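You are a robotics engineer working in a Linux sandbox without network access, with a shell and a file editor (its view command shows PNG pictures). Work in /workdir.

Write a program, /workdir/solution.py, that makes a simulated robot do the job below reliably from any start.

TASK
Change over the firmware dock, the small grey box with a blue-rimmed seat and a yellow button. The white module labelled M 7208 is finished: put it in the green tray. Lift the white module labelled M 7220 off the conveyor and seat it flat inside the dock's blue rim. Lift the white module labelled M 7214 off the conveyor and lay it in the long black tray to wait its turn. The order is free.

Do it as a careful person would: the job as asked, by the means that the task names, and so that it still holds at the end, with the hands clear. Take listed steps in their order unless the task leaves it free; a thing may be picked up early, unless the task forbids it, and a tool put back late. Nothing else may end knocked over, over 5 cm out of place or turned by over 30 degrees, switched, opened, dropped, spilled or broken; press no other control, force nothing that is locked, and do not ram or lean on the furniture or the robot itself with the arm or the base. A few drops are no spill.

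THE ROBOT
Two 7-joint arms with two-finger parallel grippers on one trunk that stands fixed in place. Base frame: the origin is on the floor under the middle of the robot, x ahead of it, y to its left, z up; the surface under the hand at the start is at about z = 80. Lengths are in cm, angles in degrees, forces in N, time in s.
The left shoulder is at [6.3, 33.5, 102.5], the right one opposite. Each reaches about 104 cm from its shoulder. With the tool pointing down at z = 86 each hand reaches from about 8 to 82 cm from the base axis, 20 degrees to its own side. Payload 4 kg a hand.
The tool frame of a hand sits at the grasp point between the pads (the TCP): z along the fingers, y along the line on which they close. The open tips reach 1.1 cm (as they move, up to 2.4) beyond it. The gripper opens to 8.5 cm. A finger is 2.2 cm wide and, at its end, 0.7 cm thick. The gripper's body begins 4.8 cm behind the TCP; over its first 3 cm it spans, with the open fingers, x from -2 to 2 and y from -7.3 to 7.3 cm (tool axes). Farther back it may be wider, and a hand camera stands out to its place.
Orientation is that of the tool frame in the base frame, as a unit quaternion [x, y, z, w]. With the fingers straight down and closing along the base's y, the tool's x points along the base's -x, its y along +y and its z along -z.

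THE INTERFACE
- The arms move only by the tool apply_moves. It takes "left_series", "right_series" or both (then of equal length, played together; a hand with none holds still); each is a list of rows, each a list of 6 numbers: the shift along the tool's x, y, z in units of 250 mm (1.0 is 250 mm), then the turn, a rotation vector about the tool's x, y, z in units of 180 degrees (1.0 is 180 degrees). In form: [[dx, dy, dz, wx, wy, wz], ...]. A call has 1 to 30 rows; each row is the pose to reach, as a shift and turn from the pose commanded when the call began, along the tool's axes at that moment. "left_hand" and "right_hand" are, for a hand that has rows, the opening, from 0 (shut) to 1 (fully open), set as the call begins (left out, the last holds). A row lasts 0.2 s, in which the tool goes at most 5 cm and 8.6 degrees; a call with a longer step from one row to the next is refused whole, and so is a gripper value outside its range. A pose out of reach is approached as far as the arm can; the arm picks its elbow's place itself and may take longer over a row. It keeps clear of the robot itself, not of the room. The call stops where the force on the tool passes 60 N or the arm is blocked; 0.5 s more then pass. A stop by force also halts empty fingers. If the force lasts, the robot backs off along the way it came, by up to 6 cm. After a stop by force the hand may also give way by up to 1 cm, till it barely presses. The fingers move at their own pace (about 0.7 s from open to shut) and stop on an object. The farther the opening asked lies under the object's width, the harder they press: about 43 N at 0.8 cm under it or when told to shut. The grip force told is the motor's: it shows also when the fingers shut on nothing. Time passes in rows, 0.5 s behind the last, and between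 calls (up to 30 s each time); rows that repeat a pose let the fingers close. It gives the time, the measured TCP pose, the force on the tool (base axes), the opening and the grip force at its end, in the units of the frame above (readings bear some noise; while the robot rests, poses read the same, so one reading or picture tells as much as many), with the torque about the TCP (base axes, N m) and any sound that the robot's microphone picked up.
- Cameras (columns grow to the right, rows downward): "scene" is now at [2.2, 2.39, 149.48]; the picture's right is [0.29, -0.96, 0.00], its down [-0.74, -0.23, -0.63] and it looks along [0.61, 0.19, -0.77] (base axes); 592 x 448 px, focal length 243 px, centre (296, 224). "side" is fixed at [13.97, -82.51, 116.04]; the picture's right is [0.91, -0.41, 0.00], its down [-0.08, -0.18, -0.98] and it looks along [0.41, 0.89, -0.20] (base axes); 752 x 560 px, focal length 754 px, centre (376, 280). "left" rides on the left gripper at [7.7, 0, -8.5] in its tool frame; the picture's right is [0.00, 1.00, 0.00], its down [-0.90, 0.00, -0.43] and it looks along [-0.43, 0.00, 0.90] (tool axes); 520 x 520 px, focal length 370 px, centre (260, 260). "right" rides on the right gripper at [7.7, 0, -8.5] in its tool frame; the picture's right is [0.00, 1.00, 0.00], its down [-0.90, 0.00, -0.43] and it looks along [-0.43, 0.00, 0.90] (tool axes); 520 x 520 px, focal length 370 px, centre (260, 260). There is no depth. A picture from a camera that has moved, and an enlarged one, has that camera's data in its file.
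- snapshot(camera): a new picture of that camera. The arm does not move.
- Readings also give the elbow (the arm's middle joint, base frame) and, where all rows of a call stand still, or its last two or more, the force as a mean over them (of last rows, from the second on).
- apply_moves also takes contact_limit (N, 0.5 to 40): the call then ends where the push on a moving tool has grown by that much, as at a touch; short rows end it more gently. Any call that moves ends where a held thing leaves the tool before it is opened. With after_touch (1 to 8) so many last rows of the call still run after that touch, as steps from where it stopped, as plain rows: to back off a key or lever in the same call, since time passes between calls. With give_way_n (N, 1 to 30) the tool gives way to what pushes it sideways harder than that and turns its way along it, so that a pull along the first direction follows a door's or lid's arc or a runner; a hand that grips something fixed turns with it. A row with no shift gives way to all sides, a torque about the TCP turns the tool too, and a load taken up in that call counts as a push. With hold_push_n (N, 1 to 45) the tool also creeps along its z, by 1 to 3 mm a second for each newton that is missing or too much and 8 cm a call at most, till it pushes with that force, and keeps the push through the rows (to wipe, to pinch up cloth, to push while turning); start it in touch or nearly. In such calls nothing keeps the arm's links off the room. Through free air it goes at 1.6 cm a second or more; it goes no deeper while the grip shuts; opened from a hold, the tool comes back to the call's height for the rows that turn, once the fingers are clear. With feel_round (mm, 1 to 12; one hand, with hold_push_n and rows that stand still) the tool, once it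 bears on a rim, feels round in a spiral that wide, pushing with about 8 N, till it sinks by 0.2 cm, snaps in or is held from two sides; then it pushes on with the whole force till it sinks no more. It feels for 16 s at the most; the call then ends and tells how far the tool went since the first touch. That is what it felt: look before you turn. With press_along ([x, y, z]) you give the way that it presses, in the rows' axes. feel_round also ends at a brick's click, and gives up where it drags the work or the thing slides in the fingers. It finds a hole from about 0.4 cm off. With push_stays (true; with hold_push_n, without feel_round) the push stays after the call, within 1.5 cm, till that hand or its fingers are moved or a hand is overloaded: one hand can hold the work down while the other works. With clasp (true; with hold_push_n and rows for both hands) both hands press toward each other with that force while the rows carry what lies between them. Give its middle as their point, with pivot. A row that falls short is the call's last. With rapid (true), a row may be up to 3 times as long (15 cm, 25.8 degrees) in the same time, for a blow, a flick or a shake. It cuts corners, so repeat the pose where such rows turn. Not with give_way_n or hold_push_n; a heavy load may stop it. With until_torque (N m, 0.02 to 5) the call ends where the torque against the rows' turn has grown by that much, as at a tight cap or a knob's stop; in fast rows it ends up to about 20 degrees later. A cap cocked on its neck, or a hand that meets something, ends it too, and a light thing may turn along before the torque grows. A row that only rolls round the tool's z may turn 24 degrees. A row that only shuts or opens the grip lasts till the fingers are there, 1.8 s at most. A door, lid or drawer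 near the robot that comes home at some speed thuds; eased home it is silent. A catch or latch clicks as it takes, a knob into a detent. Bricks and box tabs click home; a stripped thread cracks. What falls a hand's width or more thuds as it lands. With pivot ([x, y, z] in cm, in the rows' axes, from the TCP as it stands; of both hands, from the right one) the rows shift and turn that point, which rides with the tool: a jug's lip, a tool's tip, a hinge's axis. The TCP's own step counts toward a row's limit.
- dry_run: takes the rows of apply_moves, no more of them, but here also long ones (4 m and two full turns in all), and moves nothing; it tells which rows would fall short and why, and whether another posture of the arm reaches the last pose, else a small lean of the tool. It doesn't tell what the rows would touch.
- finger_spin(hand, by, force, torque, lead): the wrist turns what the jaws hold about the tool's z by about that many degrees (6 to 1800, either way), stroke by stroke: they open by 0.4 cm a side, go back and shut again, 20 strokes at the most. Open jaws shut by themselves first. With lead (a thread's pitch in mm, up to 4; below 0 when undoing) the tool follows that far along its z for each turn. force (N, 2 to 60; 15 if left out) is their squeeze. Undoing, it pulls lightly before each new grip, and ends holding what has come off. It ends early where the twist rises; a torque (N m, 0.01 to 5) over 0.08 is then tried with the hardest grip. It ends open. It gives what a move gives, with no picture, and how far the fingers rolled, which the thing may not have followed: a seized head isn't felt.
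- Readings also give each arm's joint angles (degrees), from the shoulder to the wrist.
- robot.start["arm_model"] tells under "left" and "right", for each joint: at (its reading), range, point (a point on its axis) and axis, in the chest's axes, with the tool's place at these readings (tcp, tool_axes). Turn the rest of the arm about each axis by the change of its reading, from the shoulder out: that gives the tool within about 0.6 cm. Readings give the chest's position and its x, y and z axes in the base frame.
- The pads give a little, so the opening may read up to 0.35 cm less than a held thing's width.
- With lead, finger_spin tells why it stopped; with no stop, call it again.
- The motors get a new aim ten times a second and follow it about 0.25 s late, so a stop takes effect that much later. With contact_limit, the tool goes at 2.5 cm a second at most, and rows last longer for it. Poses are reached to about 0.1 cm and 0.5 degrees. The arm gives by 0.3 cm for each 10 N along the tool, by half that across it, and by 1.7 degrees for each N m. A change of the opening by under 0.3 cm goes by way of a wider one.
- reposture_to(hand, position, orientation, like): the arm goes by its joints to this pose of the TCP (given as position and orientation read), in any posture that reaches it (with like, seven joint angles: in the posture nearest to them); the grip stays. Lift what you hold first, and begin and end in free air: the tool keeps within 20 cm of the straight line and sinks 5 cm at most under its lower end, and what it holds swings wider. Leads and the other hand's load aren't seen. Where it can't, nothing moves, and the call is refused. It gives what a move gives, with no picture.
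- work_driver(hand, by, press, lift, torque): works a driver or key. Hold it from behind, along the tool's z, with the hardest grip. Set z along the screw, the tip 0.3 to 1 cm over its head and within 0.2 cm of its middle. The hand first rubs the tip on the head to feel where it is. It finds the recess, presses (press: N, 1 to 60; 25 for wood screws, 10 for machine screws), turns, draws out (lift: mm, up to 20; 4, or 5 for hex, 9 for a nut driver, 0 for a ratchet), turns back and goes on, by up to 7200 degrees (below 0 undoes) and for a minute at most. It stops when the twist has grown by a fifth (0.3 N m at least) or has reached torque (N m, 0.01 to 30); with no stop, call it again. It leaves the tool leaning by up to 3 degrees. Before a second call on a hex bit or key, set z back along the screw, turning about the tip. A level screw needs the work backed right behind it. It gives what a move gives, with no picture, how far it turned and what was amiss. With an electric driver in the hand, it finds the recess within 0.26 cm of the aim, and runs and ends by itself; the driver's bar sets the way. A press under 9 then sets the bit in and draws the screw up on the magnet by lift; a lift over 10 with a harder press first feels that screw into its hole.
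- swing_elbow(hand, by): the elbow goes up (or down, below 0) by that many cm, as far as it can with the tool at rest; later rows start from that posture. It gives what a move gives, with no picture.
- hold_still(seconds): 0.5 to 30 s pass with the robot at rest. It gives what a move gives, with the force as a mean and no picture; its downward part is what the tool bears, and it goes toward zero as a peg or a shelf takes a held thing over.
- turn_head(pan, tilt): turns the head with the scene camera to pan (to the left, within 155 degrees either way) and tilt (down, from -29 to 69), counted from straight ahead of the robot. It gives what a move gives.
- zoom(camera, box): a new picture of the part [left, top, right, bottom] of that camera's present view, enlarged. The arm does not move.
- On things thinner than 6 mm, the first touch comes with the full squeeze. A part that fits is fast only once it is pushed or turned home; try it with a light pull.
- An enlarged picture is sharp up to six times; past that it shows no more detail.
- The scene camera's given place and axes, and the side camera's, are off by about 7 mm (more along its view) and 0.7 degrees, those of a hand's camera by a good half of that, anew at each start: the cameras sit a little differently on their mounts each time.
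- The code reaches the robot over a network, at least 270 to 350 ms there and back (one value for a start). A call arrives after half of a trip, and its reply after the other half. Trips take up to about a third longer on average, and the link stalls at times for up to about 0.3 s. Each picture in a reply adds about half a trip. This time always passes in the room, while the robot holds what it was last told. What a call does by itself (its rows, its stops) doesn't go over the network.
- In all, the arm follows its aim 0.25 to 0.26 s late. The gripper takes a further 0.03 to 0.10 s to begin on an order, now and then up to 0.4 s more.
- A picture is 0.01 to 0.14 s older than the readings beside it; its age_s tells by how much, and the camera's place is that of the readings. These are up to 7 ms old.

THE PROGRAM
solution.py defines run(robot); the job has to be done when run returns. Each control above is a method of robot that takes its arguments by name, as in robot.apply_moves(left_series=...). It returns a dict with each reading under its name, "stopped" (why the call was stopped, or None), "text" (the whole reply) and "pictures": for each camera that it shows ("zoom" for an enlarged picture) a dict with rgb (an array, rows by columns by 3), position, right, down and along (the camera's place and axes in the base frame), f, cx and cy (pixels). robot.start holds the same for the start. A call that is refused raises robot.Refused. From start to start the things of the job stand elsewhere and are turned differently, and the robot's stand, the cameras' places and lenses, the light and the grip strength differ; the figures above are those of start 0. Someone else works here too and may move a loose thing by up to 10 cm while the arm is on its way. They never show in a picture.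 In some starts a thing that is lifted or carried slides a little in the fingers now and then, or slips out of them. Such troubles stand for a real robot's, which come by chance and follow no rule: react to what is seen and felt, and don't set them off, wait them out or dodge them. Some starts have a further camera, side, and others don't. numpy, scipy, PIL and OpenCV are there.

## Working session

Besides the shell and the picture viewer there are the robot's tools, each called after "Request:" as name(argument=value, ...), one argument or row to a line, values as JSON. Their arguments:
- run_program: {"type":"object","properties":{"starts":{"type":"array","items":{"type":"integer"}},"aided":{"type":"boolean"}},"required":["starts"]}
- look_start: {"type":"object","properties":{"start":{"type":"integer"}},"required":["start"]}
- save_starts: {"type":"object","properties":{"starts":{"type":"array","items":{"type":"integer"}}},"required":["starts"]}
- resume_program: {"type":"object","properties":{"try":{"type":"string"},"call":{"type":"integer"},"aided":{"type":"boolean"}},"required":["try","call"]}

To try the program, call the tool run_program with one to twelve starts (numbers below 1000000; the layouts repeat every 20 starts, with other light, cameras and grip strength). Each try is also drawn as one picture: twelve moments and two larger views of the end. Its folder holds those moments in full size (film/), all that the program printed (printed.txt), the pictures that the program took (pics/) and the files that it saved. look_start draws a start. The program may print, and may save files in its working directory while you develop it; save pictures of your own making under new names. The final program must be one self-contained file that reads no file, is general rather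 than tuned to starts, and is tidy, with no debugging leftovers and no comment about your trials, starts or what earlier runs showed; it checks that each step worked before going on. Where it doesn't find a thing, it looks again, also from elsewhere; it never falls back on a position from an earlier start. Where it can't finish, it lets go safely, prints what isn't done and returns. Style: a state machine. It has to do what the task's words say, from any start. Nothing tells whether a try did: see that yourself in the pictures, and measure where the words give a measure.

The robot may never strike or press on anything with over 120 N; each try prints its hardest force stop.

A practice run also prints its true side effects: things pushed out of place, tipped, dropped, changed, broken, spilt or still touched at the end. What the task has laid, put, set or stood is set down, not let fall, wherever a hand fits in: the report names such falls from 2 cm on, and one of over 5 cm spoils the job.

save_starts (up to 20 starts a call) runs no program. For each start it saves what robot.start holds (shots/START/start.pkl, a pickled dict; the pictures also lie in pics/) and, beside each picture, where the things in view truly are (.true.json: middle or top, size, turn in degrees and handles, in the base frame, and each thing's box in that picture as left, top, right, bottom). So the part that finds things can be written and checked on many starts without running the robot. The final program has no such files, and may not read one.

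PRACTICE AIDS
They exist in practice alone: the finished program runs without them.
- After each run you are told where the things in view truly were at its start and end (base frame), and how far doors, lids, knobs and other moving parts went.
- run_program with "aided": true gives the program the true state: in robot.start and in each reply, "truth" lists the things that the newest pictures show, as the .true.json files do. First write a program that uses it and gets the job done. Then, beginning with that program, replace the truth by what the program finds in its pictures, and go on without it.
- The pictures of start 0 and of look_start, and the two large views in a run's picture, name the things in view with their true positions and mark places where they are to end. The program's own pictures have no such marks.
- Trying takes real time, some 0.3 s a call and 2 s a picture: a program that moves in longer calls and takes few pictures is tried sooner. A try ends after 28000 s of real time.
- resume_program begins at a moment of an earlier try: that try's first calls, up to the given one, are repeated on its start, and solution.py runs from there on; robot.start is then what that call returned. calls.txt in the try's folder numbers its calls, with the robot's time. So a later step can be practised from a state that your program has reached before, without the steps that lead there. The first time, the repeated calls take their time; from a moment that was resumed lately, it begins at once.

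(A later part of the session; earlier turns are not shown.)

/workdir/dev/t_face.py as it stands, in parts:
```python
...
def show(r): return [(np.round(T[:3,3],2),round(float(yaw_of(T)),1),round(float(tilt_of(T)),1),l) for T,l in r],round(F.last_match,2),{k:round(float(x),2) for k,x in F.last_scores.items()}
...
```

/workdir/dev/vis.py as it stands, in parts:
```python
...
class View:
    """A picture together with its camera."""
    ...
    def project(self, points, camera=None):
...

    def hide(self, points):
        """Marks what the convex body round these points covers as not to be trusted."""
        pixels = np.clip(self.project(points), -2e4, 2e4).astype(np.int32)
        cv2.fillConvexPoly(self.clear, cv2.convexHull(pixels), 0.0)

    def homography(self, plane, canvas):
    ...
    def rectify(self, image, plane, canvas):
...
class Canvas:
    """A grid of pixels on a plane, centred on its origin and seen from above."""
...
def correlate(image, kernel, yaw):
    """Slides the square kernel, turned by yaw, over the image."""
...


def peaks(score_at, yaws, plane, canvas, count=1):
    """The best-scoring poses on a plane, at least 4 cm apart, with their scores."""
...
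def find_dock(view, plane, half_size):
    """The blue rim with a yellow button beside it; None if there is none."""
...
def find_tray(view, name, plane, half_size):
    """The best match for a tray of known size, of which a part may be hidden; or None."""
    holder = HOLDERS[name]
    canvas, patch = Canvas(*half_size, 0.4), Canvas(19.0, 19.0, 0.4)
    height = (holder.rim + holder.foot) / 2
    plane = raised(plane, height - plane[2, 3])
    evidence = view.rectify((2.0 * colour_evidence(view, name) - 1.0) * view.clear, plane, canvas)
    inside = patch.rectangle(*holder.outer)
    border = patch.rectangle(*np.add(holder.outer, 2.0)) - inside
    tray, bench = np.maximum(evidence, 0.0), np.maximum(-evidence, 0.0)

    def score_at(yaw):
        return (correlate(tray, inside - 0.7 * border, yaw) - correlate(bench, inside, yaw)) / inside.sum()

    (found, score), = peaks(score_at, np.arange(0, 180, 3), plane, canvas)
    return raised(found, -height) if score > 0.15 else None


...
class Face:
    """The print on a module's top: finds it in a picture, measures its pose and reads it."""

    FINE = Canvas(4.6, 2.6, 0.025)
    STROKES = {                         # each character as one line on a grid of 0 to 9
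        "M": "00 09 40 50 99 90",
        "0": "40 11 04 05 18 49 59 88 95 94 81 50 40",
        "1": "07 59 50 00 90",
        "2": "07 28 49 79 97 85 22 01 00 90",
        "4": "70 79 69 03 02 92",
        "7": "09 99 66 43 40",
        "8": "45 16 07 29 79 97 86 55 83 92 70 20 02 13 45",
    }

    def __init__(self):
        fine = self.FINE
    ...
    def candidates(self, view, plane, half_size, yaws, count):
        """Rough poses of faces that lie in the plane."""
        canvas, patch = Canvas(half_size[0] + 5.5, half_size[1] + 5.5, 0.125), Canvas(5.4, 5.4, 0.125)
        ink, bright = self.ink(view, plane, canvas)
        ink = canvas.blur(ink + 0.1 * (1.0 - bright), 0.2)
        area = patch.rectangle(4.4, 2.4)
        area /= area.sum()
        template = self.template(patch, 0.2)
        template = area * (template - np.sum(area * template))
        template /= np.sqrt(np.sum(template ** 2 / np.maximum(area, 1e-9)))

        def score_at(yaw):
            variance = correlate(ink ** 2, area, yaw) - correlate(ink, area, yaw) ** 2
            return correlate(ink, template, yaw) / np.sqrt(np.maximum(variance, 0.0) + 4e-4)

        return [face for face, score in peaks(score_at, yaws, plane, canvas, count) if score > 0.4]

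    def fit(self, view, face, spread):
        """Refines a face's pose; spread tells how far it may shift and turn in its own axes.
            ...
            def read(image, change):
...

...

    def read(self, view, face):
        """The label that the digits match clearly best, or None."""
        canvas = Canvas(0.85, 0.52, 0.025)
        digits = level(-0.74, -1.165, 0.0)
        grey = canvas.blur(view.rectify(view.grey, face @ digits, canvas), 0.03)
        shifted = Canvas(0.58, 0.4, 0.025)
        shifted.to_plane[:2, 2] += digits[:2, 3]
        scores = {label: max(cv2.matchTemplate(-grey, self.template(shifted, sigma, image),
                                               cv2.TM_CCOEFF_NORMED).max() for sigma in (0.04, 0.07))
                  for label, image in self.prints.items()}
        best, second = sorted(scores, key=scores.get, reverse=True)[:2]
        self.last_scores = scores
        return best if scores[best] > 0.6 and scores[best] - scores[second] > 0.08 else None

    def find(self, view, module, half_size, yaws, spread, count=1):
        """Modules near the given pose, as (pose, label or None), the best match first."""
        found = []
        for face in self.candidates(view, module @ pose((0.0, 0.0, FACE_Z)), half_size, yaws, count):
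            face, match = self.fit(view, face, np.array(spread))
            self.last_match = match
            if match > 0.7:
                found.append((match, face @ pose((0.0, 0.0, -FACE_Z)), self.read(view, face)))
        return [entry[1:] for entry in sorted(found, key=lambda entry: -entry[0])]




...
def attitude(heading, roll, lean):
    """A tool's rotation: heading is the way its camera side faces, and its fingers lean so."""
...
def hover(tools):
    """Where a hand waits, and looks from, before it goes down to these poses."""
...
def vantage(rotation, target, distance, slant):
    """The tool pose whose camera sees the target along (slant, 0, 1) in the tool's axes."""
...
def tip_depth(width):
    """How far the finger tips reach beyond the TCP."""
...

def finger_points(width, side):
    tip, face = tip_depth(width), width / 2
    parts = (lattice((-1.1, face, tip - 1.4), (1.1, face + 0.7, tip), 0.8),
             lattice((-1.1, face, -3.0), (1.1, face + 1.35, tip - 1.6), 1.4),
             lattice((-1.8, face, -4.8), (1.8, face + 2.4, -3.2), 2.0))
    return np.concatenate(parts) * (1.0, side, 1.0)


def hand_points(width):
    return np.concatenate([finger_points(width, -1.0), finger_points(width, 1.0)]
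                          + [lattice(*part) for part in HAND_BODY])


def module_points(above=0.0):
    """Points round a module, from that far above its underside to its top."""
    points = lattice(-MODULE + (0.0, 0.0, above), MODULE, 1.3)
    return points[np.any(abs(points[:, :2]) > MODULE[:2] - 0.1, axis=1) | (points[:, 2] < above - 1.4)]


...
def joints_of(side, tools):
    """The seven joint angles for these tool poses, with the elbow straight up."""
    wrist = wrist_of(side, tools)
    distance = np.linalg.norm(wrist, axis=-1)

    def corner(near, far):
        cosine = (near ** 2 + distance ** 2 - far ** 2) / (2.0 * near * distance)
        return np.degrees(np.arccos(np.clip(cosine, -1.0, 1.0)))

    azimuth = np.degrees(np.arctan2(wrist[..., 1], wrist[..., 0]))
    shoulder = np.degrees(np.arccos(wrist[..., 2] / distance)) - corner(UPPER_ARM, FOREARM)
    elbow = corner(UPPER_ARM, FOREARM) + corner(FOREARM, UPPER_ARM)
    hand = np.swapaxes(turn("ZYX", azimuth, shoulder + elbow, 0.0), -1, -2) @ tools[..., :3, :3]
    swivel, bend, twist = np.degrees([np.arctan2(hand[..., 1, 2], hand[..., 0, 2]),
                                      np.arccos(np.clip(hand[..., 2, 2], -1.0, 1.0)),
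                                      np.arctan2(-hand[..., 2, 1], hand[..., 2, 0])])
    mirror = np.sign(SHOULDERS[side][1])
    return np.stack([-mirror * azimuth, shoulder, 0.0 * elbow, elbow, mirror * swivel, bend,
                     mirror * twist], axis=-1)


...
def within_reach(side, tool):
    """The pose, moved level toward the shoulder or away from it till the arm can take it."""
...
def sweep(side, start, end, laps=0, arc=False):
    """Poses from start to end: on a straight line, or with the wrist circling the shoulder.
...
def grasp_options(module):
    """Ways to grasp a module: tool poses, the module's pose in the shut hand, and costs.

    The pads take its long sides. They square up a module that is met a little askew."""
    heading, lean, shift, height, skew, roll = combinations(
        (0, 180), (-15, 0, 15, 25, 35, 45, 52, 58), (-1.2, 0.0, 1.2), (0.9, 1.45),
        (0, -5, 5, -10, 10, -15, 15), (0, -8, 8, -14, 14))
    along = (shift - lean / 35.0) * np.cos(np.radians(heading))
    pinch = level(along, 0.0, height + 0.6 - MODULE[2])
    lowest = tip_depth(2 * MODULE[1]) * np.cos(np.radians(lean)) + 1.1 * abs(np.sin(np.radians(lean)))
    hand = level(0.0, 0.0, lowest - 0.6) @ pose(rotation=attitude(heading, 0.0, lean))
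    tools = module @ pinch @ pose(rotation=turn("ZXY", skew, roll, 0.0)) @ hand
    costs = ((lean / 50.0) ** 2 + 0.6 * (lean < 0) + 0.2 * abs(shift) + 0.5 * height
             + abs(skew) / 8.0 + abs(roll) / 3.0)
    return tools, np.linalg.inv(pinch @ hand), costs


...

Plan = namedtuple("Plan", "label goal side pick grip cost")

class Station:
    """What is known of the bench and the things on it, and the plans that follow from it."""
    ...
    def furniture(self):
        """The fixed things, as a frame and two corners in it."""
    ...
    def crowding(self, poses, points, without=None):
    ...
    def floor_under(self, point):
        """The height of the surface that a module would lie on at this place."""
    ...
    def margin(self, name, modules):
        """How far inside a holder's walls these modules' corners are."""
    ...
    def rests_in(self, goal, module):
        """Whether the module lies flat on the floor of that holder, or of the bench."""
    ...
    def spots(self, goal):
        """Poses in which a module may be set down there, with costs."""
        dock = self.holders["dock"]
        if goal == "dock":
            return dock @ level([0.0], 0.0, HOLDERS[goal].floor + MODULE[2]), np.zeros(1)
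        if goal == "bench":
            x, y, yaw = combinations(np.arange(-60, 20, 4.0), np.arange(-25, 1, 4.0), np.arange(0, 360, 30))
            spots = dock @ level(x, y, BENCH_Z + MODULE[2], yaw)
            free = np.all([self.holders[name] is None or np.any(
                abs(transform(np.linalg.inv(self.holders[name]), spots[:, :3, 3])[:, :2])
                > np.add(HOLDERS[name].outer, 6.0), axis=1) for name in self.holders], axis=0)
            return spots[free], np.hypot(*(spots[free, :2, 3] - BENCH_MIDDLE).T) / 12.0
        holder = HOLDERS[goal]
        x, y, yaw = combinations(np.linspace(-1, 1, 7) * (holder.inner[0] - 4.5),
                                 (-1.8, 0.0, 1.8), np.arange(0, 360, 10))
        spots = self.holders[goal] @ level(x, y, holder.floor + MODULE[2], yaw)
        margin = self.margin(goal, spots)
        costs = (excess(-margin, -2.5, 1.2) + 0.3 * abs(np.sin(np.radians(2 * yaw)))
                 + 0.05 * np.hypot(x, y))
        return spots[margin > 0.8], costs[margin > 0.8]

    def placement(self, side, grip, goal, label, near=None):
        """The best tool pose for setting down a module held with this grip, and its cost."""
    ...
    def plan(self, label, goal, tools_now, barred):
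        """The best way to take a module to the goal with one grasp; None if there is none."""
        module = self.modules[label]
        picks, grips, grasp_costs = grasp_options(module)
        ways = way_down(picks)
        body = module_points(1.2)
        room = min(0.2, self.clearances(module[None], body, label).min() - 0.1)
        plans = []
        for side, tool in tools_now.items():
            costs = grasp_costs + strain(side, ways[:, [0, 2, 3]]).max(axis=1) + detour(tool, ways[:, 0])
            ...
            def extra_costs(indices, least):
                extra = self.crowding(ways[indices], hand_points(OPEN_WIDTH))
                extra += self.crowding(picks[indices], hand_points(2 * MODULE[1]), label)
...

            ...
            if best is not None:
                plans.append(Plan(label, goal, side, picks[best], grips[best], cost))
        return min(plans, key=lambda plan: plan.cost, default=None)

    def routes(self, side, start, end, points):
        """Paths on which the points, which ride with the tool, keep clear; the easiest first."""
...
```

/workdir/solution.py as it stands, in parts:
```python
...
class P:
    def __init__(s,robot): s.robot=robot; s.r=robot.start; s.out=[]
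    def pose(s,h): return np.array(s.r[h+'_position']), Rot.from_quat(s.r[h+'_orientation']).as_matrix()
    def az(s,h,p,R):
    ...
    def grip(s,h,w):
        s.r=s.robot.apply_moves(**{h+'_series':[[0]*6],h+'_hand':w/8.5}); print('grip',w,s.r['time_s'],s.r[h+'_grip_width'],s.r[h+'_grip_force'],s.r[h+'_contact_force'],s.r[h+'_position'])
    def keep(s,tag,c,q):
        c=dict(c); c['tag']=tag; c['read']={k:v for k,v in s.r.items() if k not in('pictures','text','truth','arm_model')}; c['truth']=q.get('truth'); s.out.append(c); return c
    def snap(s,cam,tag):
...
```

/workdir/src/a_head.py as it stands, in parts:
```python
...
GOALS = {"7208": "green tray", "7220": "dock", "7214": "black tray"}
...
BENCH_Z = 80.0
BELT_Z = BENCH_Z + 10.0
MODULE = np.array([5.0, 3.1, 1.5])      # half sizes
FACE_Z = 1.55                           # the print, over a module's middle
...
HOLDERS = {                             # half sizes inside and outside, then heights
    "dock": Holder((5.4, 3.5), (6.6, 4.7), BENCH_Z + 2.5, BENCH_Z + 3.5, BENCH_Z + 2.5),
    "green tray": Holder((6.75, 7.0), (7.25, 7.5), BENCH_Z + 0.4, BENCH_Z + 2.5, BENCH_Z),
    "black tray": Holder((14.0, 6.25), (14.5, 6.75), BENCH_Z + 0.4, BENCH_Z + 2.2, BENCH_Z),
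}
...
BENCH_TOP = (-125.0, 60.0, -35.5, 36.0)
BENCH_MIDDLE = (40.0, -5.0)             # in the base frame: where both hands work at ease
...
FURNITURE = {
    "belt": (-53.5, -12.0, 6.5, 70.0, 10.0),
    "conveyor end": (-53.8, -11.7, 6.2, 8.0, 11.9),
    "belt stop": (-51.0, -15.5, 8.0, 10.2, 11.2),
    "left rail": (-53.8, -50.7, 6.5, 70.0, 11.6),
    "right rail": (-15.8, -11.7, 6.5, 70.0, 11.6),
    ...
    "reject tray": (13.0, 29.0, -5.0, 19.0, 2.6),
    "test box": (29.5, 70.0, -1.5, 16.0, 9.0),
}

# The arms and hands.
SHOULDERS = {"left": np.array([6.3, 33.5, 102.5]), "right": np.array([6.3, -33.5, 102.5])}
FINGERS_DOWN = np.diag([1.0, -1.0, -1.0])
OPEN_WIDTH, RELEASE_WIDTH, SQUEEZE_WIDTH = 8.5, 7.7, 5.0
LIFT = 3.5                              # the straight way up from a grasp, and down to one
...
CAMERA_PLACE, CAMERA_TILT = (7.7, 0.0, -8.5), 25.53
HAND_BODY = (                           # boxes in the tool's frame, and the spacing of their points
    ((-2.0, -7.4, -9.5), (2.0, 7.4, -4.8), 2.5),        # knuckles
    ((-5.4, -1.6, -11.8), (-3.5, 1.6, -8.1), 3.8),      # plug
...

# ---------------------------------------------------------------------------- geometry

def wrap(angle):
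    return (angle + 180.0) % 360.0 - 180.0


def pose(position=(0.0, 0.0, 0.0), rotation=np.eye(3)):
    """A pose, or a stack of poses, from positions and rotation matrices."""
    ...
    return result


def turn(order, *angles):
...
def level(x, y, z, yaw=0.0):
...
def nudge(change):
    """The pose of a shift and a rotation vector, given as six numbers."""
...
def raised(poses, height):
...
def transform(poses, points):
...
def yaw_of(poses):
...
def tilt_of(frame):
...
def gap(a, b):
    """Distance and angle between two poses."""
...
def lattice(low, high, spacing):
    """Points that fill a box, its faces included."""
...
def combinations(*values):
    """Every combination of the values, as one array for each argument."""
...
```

```bash
cd /workdir; python - <<'E'
s=open('src/c_plan.py').read()
old=s[s.index('def finger_points('):s.index('def module_points(')]
new='''def finger_points(width, side):
    """Points on one finger; a stack of widths gives a stack of such sets."""
    points = np.concatenate([lattice(*part) for part in FINGER])
    shift = np.stack([0.0 * width, width / 2, tip_depth(width)], axis=-1)
    return (points + shift[..., None, :]) * (1.0, side, 1.0)


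def hand_points(width):
    body = np.concatenate([lattice(*part) for part in HAND_BODY])
    return np.concatenate([finger_points(width, -1.0), finger_points(width, 1.0),
                           np.broadcast_to(body, np.shape(width) + body.shape)], axis=-2)


'''
s=s.replace(old,new)
s=s.replace('''    """Ways to grasp a module: tool poses, the module's pose in the shut hand, and costs.
''','''    """Ways to grasp a module: tool poses, openings, its pose in the shut hand, and costs.
''')
s=s.replace('''    return tools, np.linalg.inv(pinch @ hand), costs''','''    widths = np.where((skew == 0) & (roll == 0), RELEASE_WIDTH, OPEN_WIDTH)
    return tools, widths, np.linalg.inv(pinch @ hand), costs''')
s=s.replace('"label goal side pick grip cost"','"label goal side pick width grip cost"')
s=s.replace('picks, grips, grasp_costs = grasp_options','picks, widths, grips, grasp_costs = grasp_options')
s=s.replace('self.crowding(ways[indices], hand_points(OPEN_WIDTH))','self.crowding(ways[indices], hand_points(widths[indices, None]))')
s=s.replace('picks[best], grips[best], cost','picks[best], widths[best], grips[best], cost')
s=s.replace('''            free = np.all([self.holders[name] is None or np.any(
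                abs(transform(np.linalg.inv(self.holders[name]), spots[:, :3, 3])[:, :2])
                > np.add(HOLDERS[name].outer, 6.0), axis=1) for name in self.holders], axis=0)
''','''            free = np.ones(len(spots), bool)
            for name, frame in self.holders.items():
                offsets = transform(np.linalg.inv(frame), spots[:, :3, 3])[:, :2]
                free &= np.any(abs(offsets) > np.add(HOLDERS[name].outer, 6.0), axis=1)
''')
open('src/c_plan.py','w').write(s)

s=open('src/a_head.py').read()
s=s.replace('''HAND_BODY = (                           # boxes in the tool's frame, and the spacing of their points
''','''FINGER = (                              # boxes from a pad's tip, and the spacing of their points
    ((-1.1, 0.0, -1.4), (1.1, 0.7, 0.0), 0.8),
    ((-1.1, 0.0, -4.2), (1.1, 1.35, -1.6), 1.4),
    ((-1.8, 0.0, -6.0), (1.8, 2.4, -4.4), 2.0),
)
HAND_BODY = (                           # likewise, in the tool's frame
''')
open('src/a_head.py','w').write(s)

s=open('src/b_vision.py').read()
s=s.replace('''    def hide(self, points):
        """Marks what the convex body round these points covers as not to be trusted."""
        pixels = np.clip(self.project(points), -2e4, 2e4).astype(np.int32)
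        cv2.fillConvexPoly(self.clear, cv2.convexHull(pixels), 0.0)
''','''    def hide(self, frame, low, high):
        """Marks what a box covers as not to be trusted."""
        points = transform(frame, lattice(low, high, np.max(np.subtract(high, low)) / 12.0))
        points = points[transform(np.linalg.inv(self.camera), points)[:, 2] > 1.0]
        if len(points):
            cv2.fillConvexPoly(self.clear, cv2.convexHull(self.project(points).astype(np.int32)), 0.0)
''')
s=s.replace('''        return (correlate(tray, inside - 0.7 * border, yaw) - correlate(bench, inside, yaw)) / inside.sum()

    (found, score), = peaks(score_at, np.arange(0, 180, 3), plane, canvas)
''','''        match = correlate(tray, inside - 0.7 * border, yaw) - correlate(bench, inside, yaw)
        return match / inside.sum() - remoteness - 1e-4 * abs(yaw)

    (found, score), = peaks(score_at, np.arange(-90, 90, 3), plane, canvas)
''')
s=s.replace('''    tray, bench = np.maximum(evidence, 0.0), np.maximum(-evidence, 0.0)
''','''    tray, bench = np.maximum(evidence, 0.0), np.maximum(-evidence, 0.0)
    remoteness = 0.04 * np.hypot(canvas.x / half_size[0], canvas.y / half_size[1])
''')
s=s.replace("        self.last_scores = scores\n","")
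old=s[s.index('    def find(self, view, module'):]
new='''    def find(self, view, plane, half_size, yaws, count):
        """The poses of modules whose middles lie near the plane, the best match first."""
        fits = [self.fit(view, face, self.FREE)
                for face in self.candidates(view, plane @ self.TOP, half_size, yaws, count)]
        modules = []
        for face, match in sorted(fits, key=lambda fit: -fit[1]):
            module = face @ np.linalg.inv(self.TOP)
            if match > 0.75 and all(gap(module, other)[0] > 5.5 for other in modules):
                modules.append(module)
        return modules

    def laid_on(self, view, module, floor):
        """The module's pose given that it lies flat at that height, if it looks so."""
        eye, face = view.camera[:3, 3], (module @ self.TOP)[:3, 3]
        stretch = (floor + MODULE[2] + FACE_Z - eye[2]) / (face[2] - eye[2])
        if abs(stretch - 1.0) > 0.03 or tilt_of(module) > 5.0 + 0.05 * np.linalg.norm(face - eye):
            return module
        face, match = self.fit(view, level(*(eye + stretch * (face - eye)), yaw_of(module)), self.FLAT)
        return level(*face[:2, 3], floor + MODULE[2], yaw_of(face)) if match > 0.72 else module
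'''
s=s.replace(old,new)
s=s.replace('''    FINE = Canvas(4.6, 2.6, 0.025)
''','''    FINE = Canvas(4.6, 2.6, 0.025)
    TOP = pose((0.0, 0.0, FACE_Z))
    FREE = np.array([2.0, 2.0, 4.0, 12.0, 12.0, 15.0])      # how far a fit may shift and turn
    FLAT = np.array([2.0, 2.0, 0.02, 0.1, 0.1, 15.0])
''')
s=s.replace('''    def read(self, view, face):''','''    def read(self, view, module):''')
s=s.replace("view.rectify(view.grey, face @ digits, canvas)","view.rectify(view.grey, module @ self.TOP @ digits, canvas)")
s=s.replace("Canvas(half_size[0] + 5.5, half_size[1] + 5.5, 0.125), Canvas(5.4, 5.4, 0.125)","Canvas(half_size + 5.5, half_size + 5.5, 0.16), Canvas(5.4, 5.4, 0.16)")
open('src/b_vision.py','w').write(s)
E
cat > src/d_robot.py <<'E'


# ---------------------------------------------------------------------------- the robot

class Mishap(Exception):
    """A step did not end as it should."""


class Camera:
    def __init__(self, robot, name):
        self.robot, self.name = robot, name
        self.correction = np.eye(4)
        self.whole = None

    def view(self, picture):
        view = View(picture)
        view.camera = view.camera @ self.correction
        return view

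    def look(self):
        self.whole = self.view(self.robot.snapshot(camera=self.name)["pictures"][self.name])
        return self.whole

    def zoom(self, point, half_size):
        """An enlarged view round a point; the camera must be where it was at its last look."""
        depth = transform(np.linalg.inv(self.whole.camera), point[None])[0, 2]
        size = np.array(self.whole.grey.shape[::-1], float)
        half = size / 2 * np.clip(2.0 * half_size * self.whole.lens[0, 0] / depth / size[1], 0.12, 0.9)
        middle = np.clip(self.whole.project(point[None])[0], half, size - half)
        box = [int(value) for value in np.r_[middle - half, middle + half]]
        return self.view(self.robot.zoom(camera=self.name, box=box)["pictures"]["zoom"])


class Arm:
    def __init__(self, robot, side):
        self.robot, self.side = robot, side
        self.camera = Camera(robot, side)
        self.grip = None                # the pose in the tool's frame of the module that it holds
        outward = np.sign(SHOULDERS[side][1])
        self.rest = pose((22.0, 62.0 * outward, 112.0), attitude(61.0 * outward, 0.0, 0.0))
        self.update(robot.start)

    def update(self, reply):
        position, orientation, self.width, self.joints = (
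            reply[f"{self.side}_{name}"] for name in ("position", "orientation", "grip_width", "joint angles"))
        self.tool = pose(position, Rotation.from_quat(orientation).as_matrix())
        return reply

    def is_at(self, tool, distance=1.0, angle=3.0):
        return np.all(np.less(gap(self.tool, tool), (distance, angle)))

    def is_gripping(self):
        return abs(self.width - 2 * MODULE[1]) < 0.5

    def rows(self, path):
        steps = np.linalg.inv(self.tool) @ path
        turns = Rotation.from_matrix(steps[:, :3, :3]).as_rotvec() / np.pi
        return {f"{self.side}_series": np.hstack([steps[:, :3, 3] / 25.0, turns]).tolist()}

    def paced(self, path, step):
        """The path, cut into steps that one row may take."""
        poses = [self.tool]
        for target in path:
            start = poses[-1]
            change = np.linalg.inv(start) @ target
            change = np.r_[change[:3, 3], Rotation.from_matrix(change[:3, :3]).as_rotvec(degrees=True)]
            efforts = np.divide(gap(start, target), (step, 6.5))
            count = int(np.ceil(efforts.max() - 0.01))
            poses += [start @ nudge(change * k / count) for k in range(1, count + 1)]
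        return np.array(poses[1:])

    def can_follow(self, path):
        chosen = np.unique(np.linspace(0, len(path) - 1, 30).round().astype(int))
        return "would fall short:" not in self.robot.dry_run(**self.rows(path[chosen]))["text"]

    def play(self, path, step, **options):
        """Moves along the path; returns why the robot stopped early, if it did."""
        poses = self.paced(path, step)
        for first in range(0, len(poses), 30):
            part = poses[first:first + 30]
            stopped = self.update(self.robot.apply_moves(**self.rows(part), **options))["stopped"]
            if self.grip is not None and not self.is_gripping():
                raise Mishap("the module has slipped out of the fingers")
            if stopped:
                return stopped
            if not self.is_at(part[-1]):
                raise Mishap(f"the {self.side} hand fell short of its way")
        return None

    def follow(self, path, step=3.5):
        stopped = self.play(path, step)
        if stopped:
            raise Mishap(stopped)

    def feel(self, tool, step):
        """Goes slowly toward the pose; tells whether a touch has stopped the hand."""
        return self.play([tool], step, contact_limit=TOUCH) is not None

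    def set_width(self, width):
        command = {f"{self.side}_series": [[0.0] * 6], f"{self.side}_hand": float(width / OPEN_WIDTH)}
        self.update(self.robot.apply_moves(**command))

    def swing_to(self, tool):
        """Goes through free air by the joints, into a posture with the elbow up."""
        self.update(self.robot.reposture_to(
            hand=self.side, position=tool[:3, 3].tolist(),
            orientation=Rotation.from_matrix(tool[:3, :3]).as_quat().tolist(),
            like=joints_of(self.side, tool).tolist()))
        if not self.is_at(tool, 1.5, 4.0):
            raise Mishap(f"the {self.side} hand fell short of its way")

    def look(self):
        """A view from the hand, in which the fingers and what they hold are marked as hidden."""
        view = self.camera.look()
        for side in (-1.0, 1.0):
            finger = finger_points(self.width, side)
            view.hide(self.tool, finger.min(axis=0) * (0.7, 1.0, 1.0) - 0.2,
                      finger.max(axis=0) * (0.7, 1.0, 1.0) + 0.2)
        view.hide(self.tool, *HAND_BODY[0][:2])
        return view
E
cat > src/e_states.py <<'E'


# -------------------------------------------------------------------- the state machine

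class Changeover:
    """Each state is a method that does one step, checks it, and returns the next state.

    prepare -> survey -> choose -> approach -> grasp -> carry -> set_down -> release -> choose ...
    and, when nothing is left to choose, final_check -> finish. A module that is not where it
    was leads to search, and a step that goes wrong to recover.
    """

    def __init__(self, robot):
        self.robot = robot
        self.arms = {side: Arm(robot, side) for side in SHOULDERS}
        self.head = Camera(robot, "scene")
        self.station, self.face = Station(), Face()
        self.arm = self.arms["right"]   # the one at work; the other one rests
        self.label = self.goal = self.plan = self.place = None
        self.done, self.checked, self.abandoned = set(), set(), {}
        self.visits, self.barred = Counter(), []

    def run(self):
        state = self.prepare
        while state is not None:
            self.visits[state.__name__, self.label] += 1
            if self.visits[state.__name__, self.label] > MOST_VISITS and state != self.choose:
                state = self.abandon
            try:
                state = state()
            except (Mishap, self.robot.Refused) as mishap:
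                print(f"Setback: {mishap}")
                state = self.recover

    # Moving

    def travel(self, tool):
        """Takes the working hand to a pose through free air."""
        arm = self.arm
        if arm.is_at(tool, 0.3, 1.0):
            return
        points = hand_points(arm.width)
        if arm.grip is not None:
            points = np.concatenate([points, transform(arm.grip, module_points())])
        for path in itertools.islice(self.station.routes(arm.side, arm.tool, tool, points), 4):
            if (len(path) <= 4 and arm.is_at(tool, 6.0, 15.0)) or arm.can_follow(path):
                arm.follow(path)
                return
        self.rise(arm)
        arm.swing_to(self.overhead(arm, tool))
        arm.follow(sweep(arm.side, arm.tool, tool))

    @staticmethod
    def overhead(arm, tool):
        return within_reach(arm.side, raised(tool, max(SAFE_Z - tool[2, 3], 0.0)))

    def rise(self, arm):
        arm.follow(sweep(arm.side, arm.tool, self.overhead(arm, arm.tool)))

    def park(self, arm):
        if not arm.is_at(arm.rest, 2.0, 5.0):
            self.rise(arm)
            arm.swing_to(arm.rest)

    def take_arm(self, side):
        if side != self.arm.side:
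            self.park(self.arm)
        self.arm = self.arms[side]

    def go_look_at(self, rotation, target, distance, slant):
        """Brings the hand's camera to bear on the target, with the hand well over everything."""
        tool = vantage(rotation, target, distance, slant)
        self.travel(within_reach(self.arm.side, raised(tool, max(LOOK_Z - tool[2, 3], 0.0))))
        return self.arm.look()

    def sweep_with_hands(self, places):
        """Views of the places, one after another, each from the nearer hand."""
        for place in places:
            self.take_arm("left" if place[1] > 0.0 else "right")
            away = place - SHOULDERS[self.arm.side]
            lean = np.clip(np.hypot(*away[:2]) - 55.0, 0.0, 40.0)
            rotation = attitude(np.degrees(np.arctan2(away[1], away[0])), 0.0, lean)
            yield place, self.go_look_at(rotation, place, 38.0, -0.3)

    # Seeing

    def sight_holder(self, view, name, around, half_size):
        """Looks for a holder round a pose and notes where it is; tells whether it was seen."""
        known = "dock" in self.station.holders
        if name == "dock":
            guess = self.station.holders[name] if known else find_dock(view, around, half_size)
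        else:
            guess = find_tray(view, name, around, half_size)
        if guess is None:
            return False
        found, length, share = fit_holder(view, name, guess, 2.0 if name == "dock" and known else 1.2)
        if length * share < 12.0 or share < 0.45:
            return False
        self.station.holders[name] = found
        return True

    def mask_surroundings(self, view):
        """Hides the furniture, the modules and the floor, where no tray is to be looked for."""
        for name, (frame, low, high) in zip(FURNITURE, self.station.furniture()):
            view.hide(frame, np.add(low, (0.0, 0.0, 2.5 * (name in RAISED_FURNITURE))), high)
        x0, x1, y0, _ = BENCH_TOP
        view.hide(self.station.holders["dock"], (x0, y0 - 80.0, BENCH_Z), (x1, y0, BENCH_Z))
        for module in self.station.modules.values():
            view.hide(module, -MODULE, MODULE)

    def track_holder(self, view, name):
        """Measures a known holder again with the hand's camera; tells whether it was seen."""
        if self.arm.grip is not None:
            view.hide(self.arm.tool @ self.arm.grip, -MODULE - 0.2, MODULE + 0.2)
        if name != "dock":
            self.mask_surroundings(view)
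        return self.sight_holder(view, name, self.station.holders[name], (28.0, 28.0))

    def sight_modules(self, camera, view, around, half_size, heights):
        """Notes the modules that the view shows round a place; returns their labels."""
        seen = set()
        for height in heights:
            for module in self.face.find(view, level(*around[:2], height), half_size, ALL_YAWS, 3):
                module = self.face.laid_on(view, module, self.station.floor_under(module[:3, 3]))
                label = self.face.read(view, module)
                if label is None:
                    close = camera.zoom(module[:3, 3], 7.0)
                    for again in self.face.find(close, module, 1.5, [0.0], 1):
                        label = self.face.read(close, again)
                if label is None or label in seen:
                    continue
                seen.add(label)
                known = self.station.modules.get(label)
                if camera is not self.head or known is None or gap(known, module)[0] > 3.5:
                    self.station.modules[label] = module
        return seen

    def find_again(self, view, module):
        """A module's pose, if the view shows it close to the given one; else None."""
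        for tilt in (0.0, 20.0, -20.0, 40.0, -40.0):
            guess = module @ pose(rotation=turn("ZXY", 0.0, 0.0, tilt))
            for found in self.face.find(view, guess, 3.5, (-8.0, 0.0, 8.0), 1):
                return found
        return None

    def measure_grip(self, view):
        """Sees how the module sits in the fingers now; returns its pose."""
        module = self.find_again(view, self.arm.tool @ self.arm.grip)
        if module is None:
            raise Mishap("the module is not to be seen in the fingers")
        self.arm.grip = np.linalg.inv(self.arm.tool) @ module
        return module

    def search_places(self, near):
        """Places that cover the bench and the belt, the nearest to the given point first."""
        x, y = combinations((30.0, 52.0, 74.0, 96.0), np.arange(-55.0, 56.0, 22.0))
        places = np.column_stack([x, y, np.full(len(x), BENCH_Z)])
        places = places[np.hypot(x, abs(y) - 33.5) < 102.0]
        return places[np.argsort(np.linalg.norm(places - near, axis=1))]

    # States

    def prepare(self):
        """Calibrates the hand cameras and takes the hands out of the head camera's view."""
        for side, arm in self.arms.items():
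            correction, quality = calibrate_mount(self.robot.start["pictures"][side],
                                                  self.robot.start[f"{side}_grip_width"])
            self.park(arm)
            if quality < 0.8:
                second = calibrate_mount(arm.camera.look().picture, arm.width)
                correction, _ = max((correction, quality), second, key=lambda result: result[1])
            arm.camera.correction = correction
        return self.survey

    def survey(self):
        """Finds the dock and the trays, from more sides till all are found; then the modules."""
        station, whole = self.station, level(48.0, 0.0, BENCH_Z)

        def views():
            for pan, tilt in HEAD_POSES:
                self.robot.turn_head(pan=pan, tilt=tilt)
                yield whole, (38.0, 72.0), self.head.look()
            if "dock" in station.holders:
                for place, view in self.sweep_with_hands(self.search_places(np.r_[BENCH_MIDDLE, 0.0])[:10]):
                    yield level(*place), (30.0, 30.0), view

        self.park(self.arm)
        for around, half_size, view in views():
            if "dock" in station.holders or self.sight_holder(view, "dock", around, half_size):
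                self.mask_surroundings(view)
                for name in HOLDERS.keys() - station.holders.keys():
                    self.sight_holder(view, name, around, half_size)
            if len(station.holders) == len(HOLDERS):
                break
        for label, goal in GOALS.items():
            if not {"dock", goal} <= station.holders.keys() and label not in self.done:
                self.abandoned[label] = "its place was not found"
        if "dock" in station.holders and not station.modules and self.head.whole is view:
            dock = station.holders["dock"]
            seat, belt = transform(dock, np.array([(0.0, 0.0, HOLDERS["dock"].floor + MODULE[2]),
                                                   (-33.0, 27.0, BELT_Z + MODULE[2])]))
            for place, zoomed, searched in ((seat, 9.0, 5.0), (belt, 17.0, 22.0)):
                self.sight_modules(self.head, self.head.zoom(place, zoomed), place, searched, [place[2]])
        return self.choose

    def choose(self):
        """Picks the next module that can be moved, and plans its trip."""
        station = self.station
        pending = [label for label in GOALS if label not in self.done and label not in self.abandoned]
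        if not pending:
            return self.final_check
        for self.label in pending:
            if self.label not in station.modules:
                return self.search
        for self.label in pending:
            if self.make_plan():
                return self.approach
        self.label = pending[0]
        if self.barred:
            self.barred = []
            return self.search
        self.abandoned[self.label] = "no way was found to move it"
        return self.choose

    def make_plan(self):
        """Plans the module's trip to its goal, or to the bench where that is much easier."""
        station, label = self.station, self.label
        module = station.modules[label]
        if GOALS[label] == "dock" and any(station.margin("dock", other) > -5.0
                                          for name, other in station.modules.items() if name != label):
            return False
        tools = {side: arm.tool for side, arm in self.arms.items()}
        plan = station.plan(label, GOALS[label], tools, self.barred)
        if plan is None or plan.cost > 6.0:
            regrip = station.plan(label, "bench", tools, self.barred)
            if regrip is not None and (plan is None or regrip.cost + 3.5 < plan.cost):
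                plan = regrip
        self.plan = plan
        return plan is not None

    def approach(self):
        """Goes over the module, sees where it lies now, and plans again on that."""
        station, label = self.station, self.label
        self.take_arm(self.plan.side)
        self.barred.append((self.plan.side, self.plan.pick))
        self.travel(hover(self.plan.pick))
        self.barred.pop()
        view, expected = self.arm.look(), station.modules[label]
        if station.margin("dock", expected) > -5.0:
            self.track_holder(view, "dock")
        if label not in self.sight_modules(self.arm.camera, view, expected[:3, 3], 14.0, [expected[2, 3]]):
            return self.search
        if not self.make_plan():
            return self.choose
        near = self.plan.side == self.arm.side and self.arm.is_at(hover(self.plan.pick), 6.0, 30.0)
        return self.grasp if near else self.approach

    def grasp(self):
        """Goes down round the module, shuts the fingers and lifts it."""
        arm, plan = self.arm, self.plan
        module = self.station.modules[self.label]
        self.barred.append((plan.side, plan.pick))
        self.travel(hover(plan.pick))
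        if abs(arm.width - plan.width) > 0.15:
            arm.set_width(plan.width)
        arm.follow([raised(plan.pick, LIFT)], 2.0)
        touched = arm.feel(plan.pick, 0.5)
        found = self.find_again(arm.look(), module)
        moved = found is None or np.any(np.greater(gap(found, module), (0.8, 8.0)))
        if moved or not touched:
            self.barred.pop()
        if moved or touched:
            arm.follow([raised(arm.tool, LIFT), hover(plan.pick)], 2.0)
            return self.approach
        arm.set_width(SQUEEZE_WIDTH)
        if not arm.is_gripping():
            raise Mishap("the fingers did not shut on the module")
        arm.grip, self.goal, self.barred = plan.grip, plan.goal, []
        del self.station.modules[self.label]
        arm.follow([raised(plan.pick, LIFT), hover(plan.pick)], 1.5)
        return self.carry

    def plan_placement(self):
        """Plans how to set the held module down: at its goal, or else on the bench."""
        arm = self.arm
        for self.goal in dict.fromkeys((self.goal, "bench")):
            if self.goal == "bench" or self.goal in self.station.holders:
                self.place, _ = self.station.placement(arm.side, arm.grip, self.goal, self.label, self.place)
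                if self.place is not None:
                    return
        raise Mishap("no way was found to set the module down")

    def carry(self):
        """Takes the module to where its goal is in full view, and sees where that is now."""
        self.measure_grip(self.arm.look())
        self.place = None
        self.plan_placement()
        if self.goal == "bench":
            return self.set_down
        target = self.station.holders[self.goal][:3, 3] + (0.0, 0.0, HOLDERS[self.goal].rim)
        for distance in (27.0, 42.0):
            view = self.go_look_at(self.place[:3, :3], target, distance, -0.1)
            self.measure_grip(view)
            if self.track_holder(view, self.goal):
                break
        else:
            print(f"The {self.goal} is out of sight; the module waits on the bench.")
            if self.goal != "dock":
                del self.station.holders[self.goal]
            self.goal = "bench"
        self.plan_placement()
        return self.set_down

    def set_down(self):
        """Lowers the module till it touches, and makes sure that it lies where it should."""
        arm, station, goal = self.arm, self.station, self.goal
        self.travel(hover(self.place))
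        view = arm.look()
        self.measure_grip(view)
        if goal != "bench":
            before = station.holders[goal]
            if not self.track_holder(view, goal) or gap(before, station.holders[goal])[0] > 2.5:
                return self.carry
        self.plan_placement()
        if self.goal != goal or not arm.is_at(hover(self.place), 4.0, 15.0):
            return self.set_down
        arm.follow([raised(self.place, LIFT)], 1.5)
        touched = arm.feel(raised(self.place, 0.6), 0.5) or arm.feel(raised(self.place, -0.9), 0.2)
        module = self.measure_grip(arm.look())
        if touched and station.rests_in(goal, module):
            return self.release
        arm.follow([raised(arm.tool, LIFT), hover(arm.tool)], 1.5)
        return self.carry

    def release(self):
        """Lets go, draws the hand back and looks at the result."""
        arm, station, label = self.arm, self.station, self.label
        module = station.modules[label] = arm.tool @ arm.grip
        arm.grip = None
        arm.set_width(RELEASE_WIDTH)
        arm.follow([raised(arm.tool, LIFT), hover(arm.tool)], 1.5)
        if self.goal != GOALS[label]:
            station.modules[label] = level(*module[:2, 3], BENCH_Z + MODULE[2], yaw_of(module))
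            return self.choose if len(station.holders) == len(HOLDERS) else self.survey
        return self.verify

    def verify(self):
        """Checks with the hand's camera that the module lies flat inside its holder."""
        station, label = self.station, self.label
        view, expected = self.arm.look(), station.modules[label]
        if label not in self.sight_modules(self.arm.camera, view, expected[:3, 3], 12.0, [expected[2, 3]]):
            return self.search
        self.track_holder(view, GOALS[label])
        if station.rests_in(GOALS[label], station.modules[label]):
            print(f"M {label} lies in the {GOALS[label]}.")
            self.done.add(label)
        return self.choose

    def search(self):
        """Looks for a module: round where it last was, then all over, by head and by hand."""
        station, label = self.station, self.label
        last = station.modules.pop(label, None)
        near = np.r_[BENCH_MIDDLE, BENCH_Z] if last is None else last[:3, 3]
        near = np.r_[near[:2], station.floor_under(near)]
        heights = (BENCH_Z + 2.5, BELT_Z + MODULE[2])

        def views():
            if last is not None and not self.arm.is_at(self.arm.rest, 2.0, 5.0):
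                yield self.arm.camera, near, self.go_look_at(self.arm.tool[:3, :3], near, 36.0, -0.3)
            self.park(self.arm)
            self.robot.turn_head(pan=HEAD_POSES[0][0], tilt=HEAD_POSES[0][1])
            self.head.look()
            places = np.vstack([near, self.search_places(near)])
            for place in places:
                yield self.head, place, self.head.zoom(place, 16.0)
            for place, view in self.sweep_with_hands(places):
                yield self.arm.camera, place, view

        for camera, place, view in views():
            if label in self.sight_modules(camera, view, place, 22.0, heights):
                return self.choose
        self.abandoned[label] = "it was not found"
        return self.choose

    def recover(self):
        """Gets the hand into free air after a setback, and goes on from what it then holds."""
        arm = self.arm
        arm.update(self.robot.hold_still(seconds=0.5))
        if arm.grip is not None and arm.is_gripping():
            arm.follow([within_reach(arm.side, raised(arm.tool, 3.0))], 1.5)
            return self.carry
        if arm.grip is not None:
            self.station.modules[self.label], arm.grip = arm.tool @ arm.grip, None
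            arm.set_width(OPEN_WIDTH)
            return self.search
        if arm.width < RELEASE_WIDTH - 0.2:
            arm.set_width(RELEASE_WIDTH)
        self.park(arm)
        return self.choose if self.station.holders else self.survey

    def abandon(self):
        """Gives up a module after too many tries; one that is held is lowered till it touches."""
        arm = self.arm
        if self.label is None or self.label in self.abandoned:
            return self.finish
        self.abandoned[self.label] = "it took too many tries"
        if arm.grip is not None:
            arm.feel(raised(arm.tool, BENCH_Z - arm.tool[2, 3]), 0.5)
            self.station.modules[self.label], arm.grip = arm.tool @ arm.grip, None
            arm.set_width(RELEASE_WIDTH)
            arm.follow([raised(arm.tool, LIFT), hover(arm.tool)], 1.5)
        return self.choose

    def final_check(self):
        """With both hands clear, sees that every module that was set down is still in place."""
        station = self.station
        for self.label in sorted(self.done - self.checked):
            self.park(self.arm)
            if self.head.whole is None or not self.checked:
                self.head.look()
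            self.checked.add(self.label)
            before = station.modules[self.label]
            place = before[:3, 3]
            seen = self.sight_modules(self.head, self.head.zoom(place, 12.0), place, 12.0, [place[2]])
            if self.label not in seen or station.modules[self.label] is not before:
                self.done.remove(self.label)
                next(self.sweep_with_hands([station.modules[self.label][:3, 3]]))
                return self.verify
        return self.finish

    def finish(self):
        for label, goal in GOALS.items():
            if label not in self.done:
                reason = self.abandoned.get(label, "the work could not go on")
                print(f"Not done: M {label} is not in the {goal}, as {reason}.")
        try:
            self.park(self.arm)
        except (Mishap, self.robot.Refused) as mishap:
            print(f"The {self.arm.side} hand could not be parked: {mishap}")
        if len(self.done) == len(GOALS):
            print("The changeover is done.")


def run(robot):
    Changeover(robot).run()
E
python - <<'E'
s=open('/workdir/src/a_head.py').read()
s=s.replace('''    "test box": (29.5, 70.0, -1.5, 16.0, 9.0),
}
''','''    "test box": (29.5, 70.0, -1.5, 16.0, 9.0),
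}
RAISED_FURNITURE = ("belt", "conveyor end", "belt stop", "left rail", "right rail", "tensioner",
                    "sensor", "reflector")  # a tray may reach in under these
''')
s=s.replace('''

# ---------------------------------------------------------------------------- geometry
''','''
# The way of working.
SAFE_Z = BENCH_Z + 28.0                 # from here up a hand may swing freely
LOOK_Z = BENCH_Z + 13.0                 # the lowest that the TCP is when a hand looks round
TOUCH = 4.0                             # N
HEAD_POSES = ((0.0, 45.0), (-25.0, 52.0), (25.0, 52.0), (0.0, 62.0))
ALL_YAWS = np.arange(0.0, 360.0, 10.0)
MOST_VISITS = 14                        # to one state, for one module


# ---------------------------------------------------------------------------- geometry
''',1)
open('/workdir/src/a_head.py','w').write(s)
E
cat > dev/debug_tail.py <<'E'


# ---- development trace
import time as _time, pickle as _pickle
def _ang(T):
    a=Rotation.from_matrix(T[:3,:3]@FINGERS_DOWN).as_euler('ZXY',degrees=True); return np.array([a[0],a[1],-a[2]])
def _p(T): return 'None' if T is None else '(%.2f %.2f %.2f yaw %.1f tilt %.1f)'%(*T[:3,3],yaw_of(T),tilt_of(T))
class _Spy:
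    def __init__(s,r): s.r=r; s.n=0; s.t=0; s.pics=0
    def __getattr__(s,k):
        f=getattr(s.r,k)
        if k in('start','Refused'): return f
        def g(**a):
            q=f(**a); s.n+=1; s.t=q.get('time_s',s.t)
            ex=[l for l in q['text'].split('\n') if not l.startswith(('left_','right_','chest','head','time','truth')) and 'joints allow' not in l]
            side=a.get('hand') or ('left' if 'left_series' in a else 'right' if 'right_series' in a else None)
            m=f"   [{s.n}] {k} t={s.t}"
            if side and side+'_position' in q and k!='dry_run':
                T=pose(q[side+'_position'],Rotation.from_quat(q[side+'_orientation']).as_matrix())
                m+=f" {side} n={len(a.get(side+'_series',[]))} {T[:3,3]} {np.round(_ang(T),1)} w={q[side+'_grip_width']} F={q[side+'_contact_force']} j={np.round(q[side+'_joint angles']).astype(int)}"
            if k in('snapshot','zoom'): m+=' '+a['camera']; ex=[]
            print(m,q.get('stopped') or '',' | '.join(ex)[:300])
            return q
        return g
def _trace(cls,name,show):
    f=getattr(cls,name)
    def g(self,*a,**k):
        t=_time.process_time(); r=f(self,*a,**k); m=show(self,a,r)
        if m: print('  ',name,m,'%.1fs'%(_time.process_time()-t))
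        return r
    g.__name__=name; setattr(cls,name,g)
def _state(name):
    f=getattr(Changeover,name)
    def g(self):
        print('==',name,self.label,self.goal); return f(self)
    g.__name__=name; setattr(Changeover,name,g)
for _n in 'prepare survey choose approach grasp carry set_down release verify search recover abandon final_check finish'.split(): _state(_n)
_trace(Changeover,'sight_holder',lambda s,a,r:f"{a[1]} {r} {_p(s.station.holders.get(a[1]))}")
_trace(Changeover,'sight_modules',lambda s,a,r:str({l:_p(s.station.modules[l]) for l in r}))
_trace(Changeover,'find_again',lambda s,a,r:f"{_p(r)} expected {_p(a[1])}")
_trace(Changeover,'make_plan',lambda s,a,r:s.plan and f"{s.plan.label}->{s.plan.goal} {s.plan.side} cost {s.plan.cost:.1f} at {s.plan.pick[:3,3]} {np.round(_ang(s.plan.pick))} w {s.plan.width} skew {wrap(yaw_of(s.plan.pick@s.plan.grip)-yaw_of(s.station.modules[s.plan.label])):.0f}" or 'none')
_trace(Changeover,'plan_placement',lambda s,a,r:f"{s.goal} module {_p(s.place@s.arm.grip)} tool {np.round(_ang(s.place))}")
_fh=fit_holder
def fit_holder(*a):
    r=_fh(*a); print('      fit_holder',a[1],'guess',_p(a[2]),'->',_p(r[0]),r[1],round(r[2],2)); return r
_cm=calibrate_mount
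def calibrate_mount(*a):
    r=_cm(*a); print('      mount',np.round(r[0][:3,3],2),round(r[1],2)); _pickle.dump(r,open('mount_%d.pkl'%(len(_M)),'wb')); _M.append(r); return r
_M=[]
_ff=Face.fit
def _fit(self,view,face,spread):
    r=_ff(self,view,face,spread)
    if r[1]>0.6: print('      face fit',_p(r[0]),'match %.2f'%r[1],'flat' if spread[2]<1 else '')
    return r
Face.fit=_fit
def run(robot):
    np.set_printoptions(precision=2,suppress=True,linewidth=200)
    Changeover(_Spy(robot)).run()
E
cat > dev/build.sh <<'E'
#!/bin/sh
cd /workdir
cat src/a_head.py src/b_vision.py src/c_plan.py src/d_robot.py src/e_states.py > dev/vis.py
cp dev/vis.py solution.py
[ "$1" = final ] || cat dev/debug_tail.py >> solution.py
python -c "import solution" && rm -rf __pycache__ && wc -l solution.py
E
chmod +x dev/build.sh; dev/build.sh
```

```text
1487 solution.py
```

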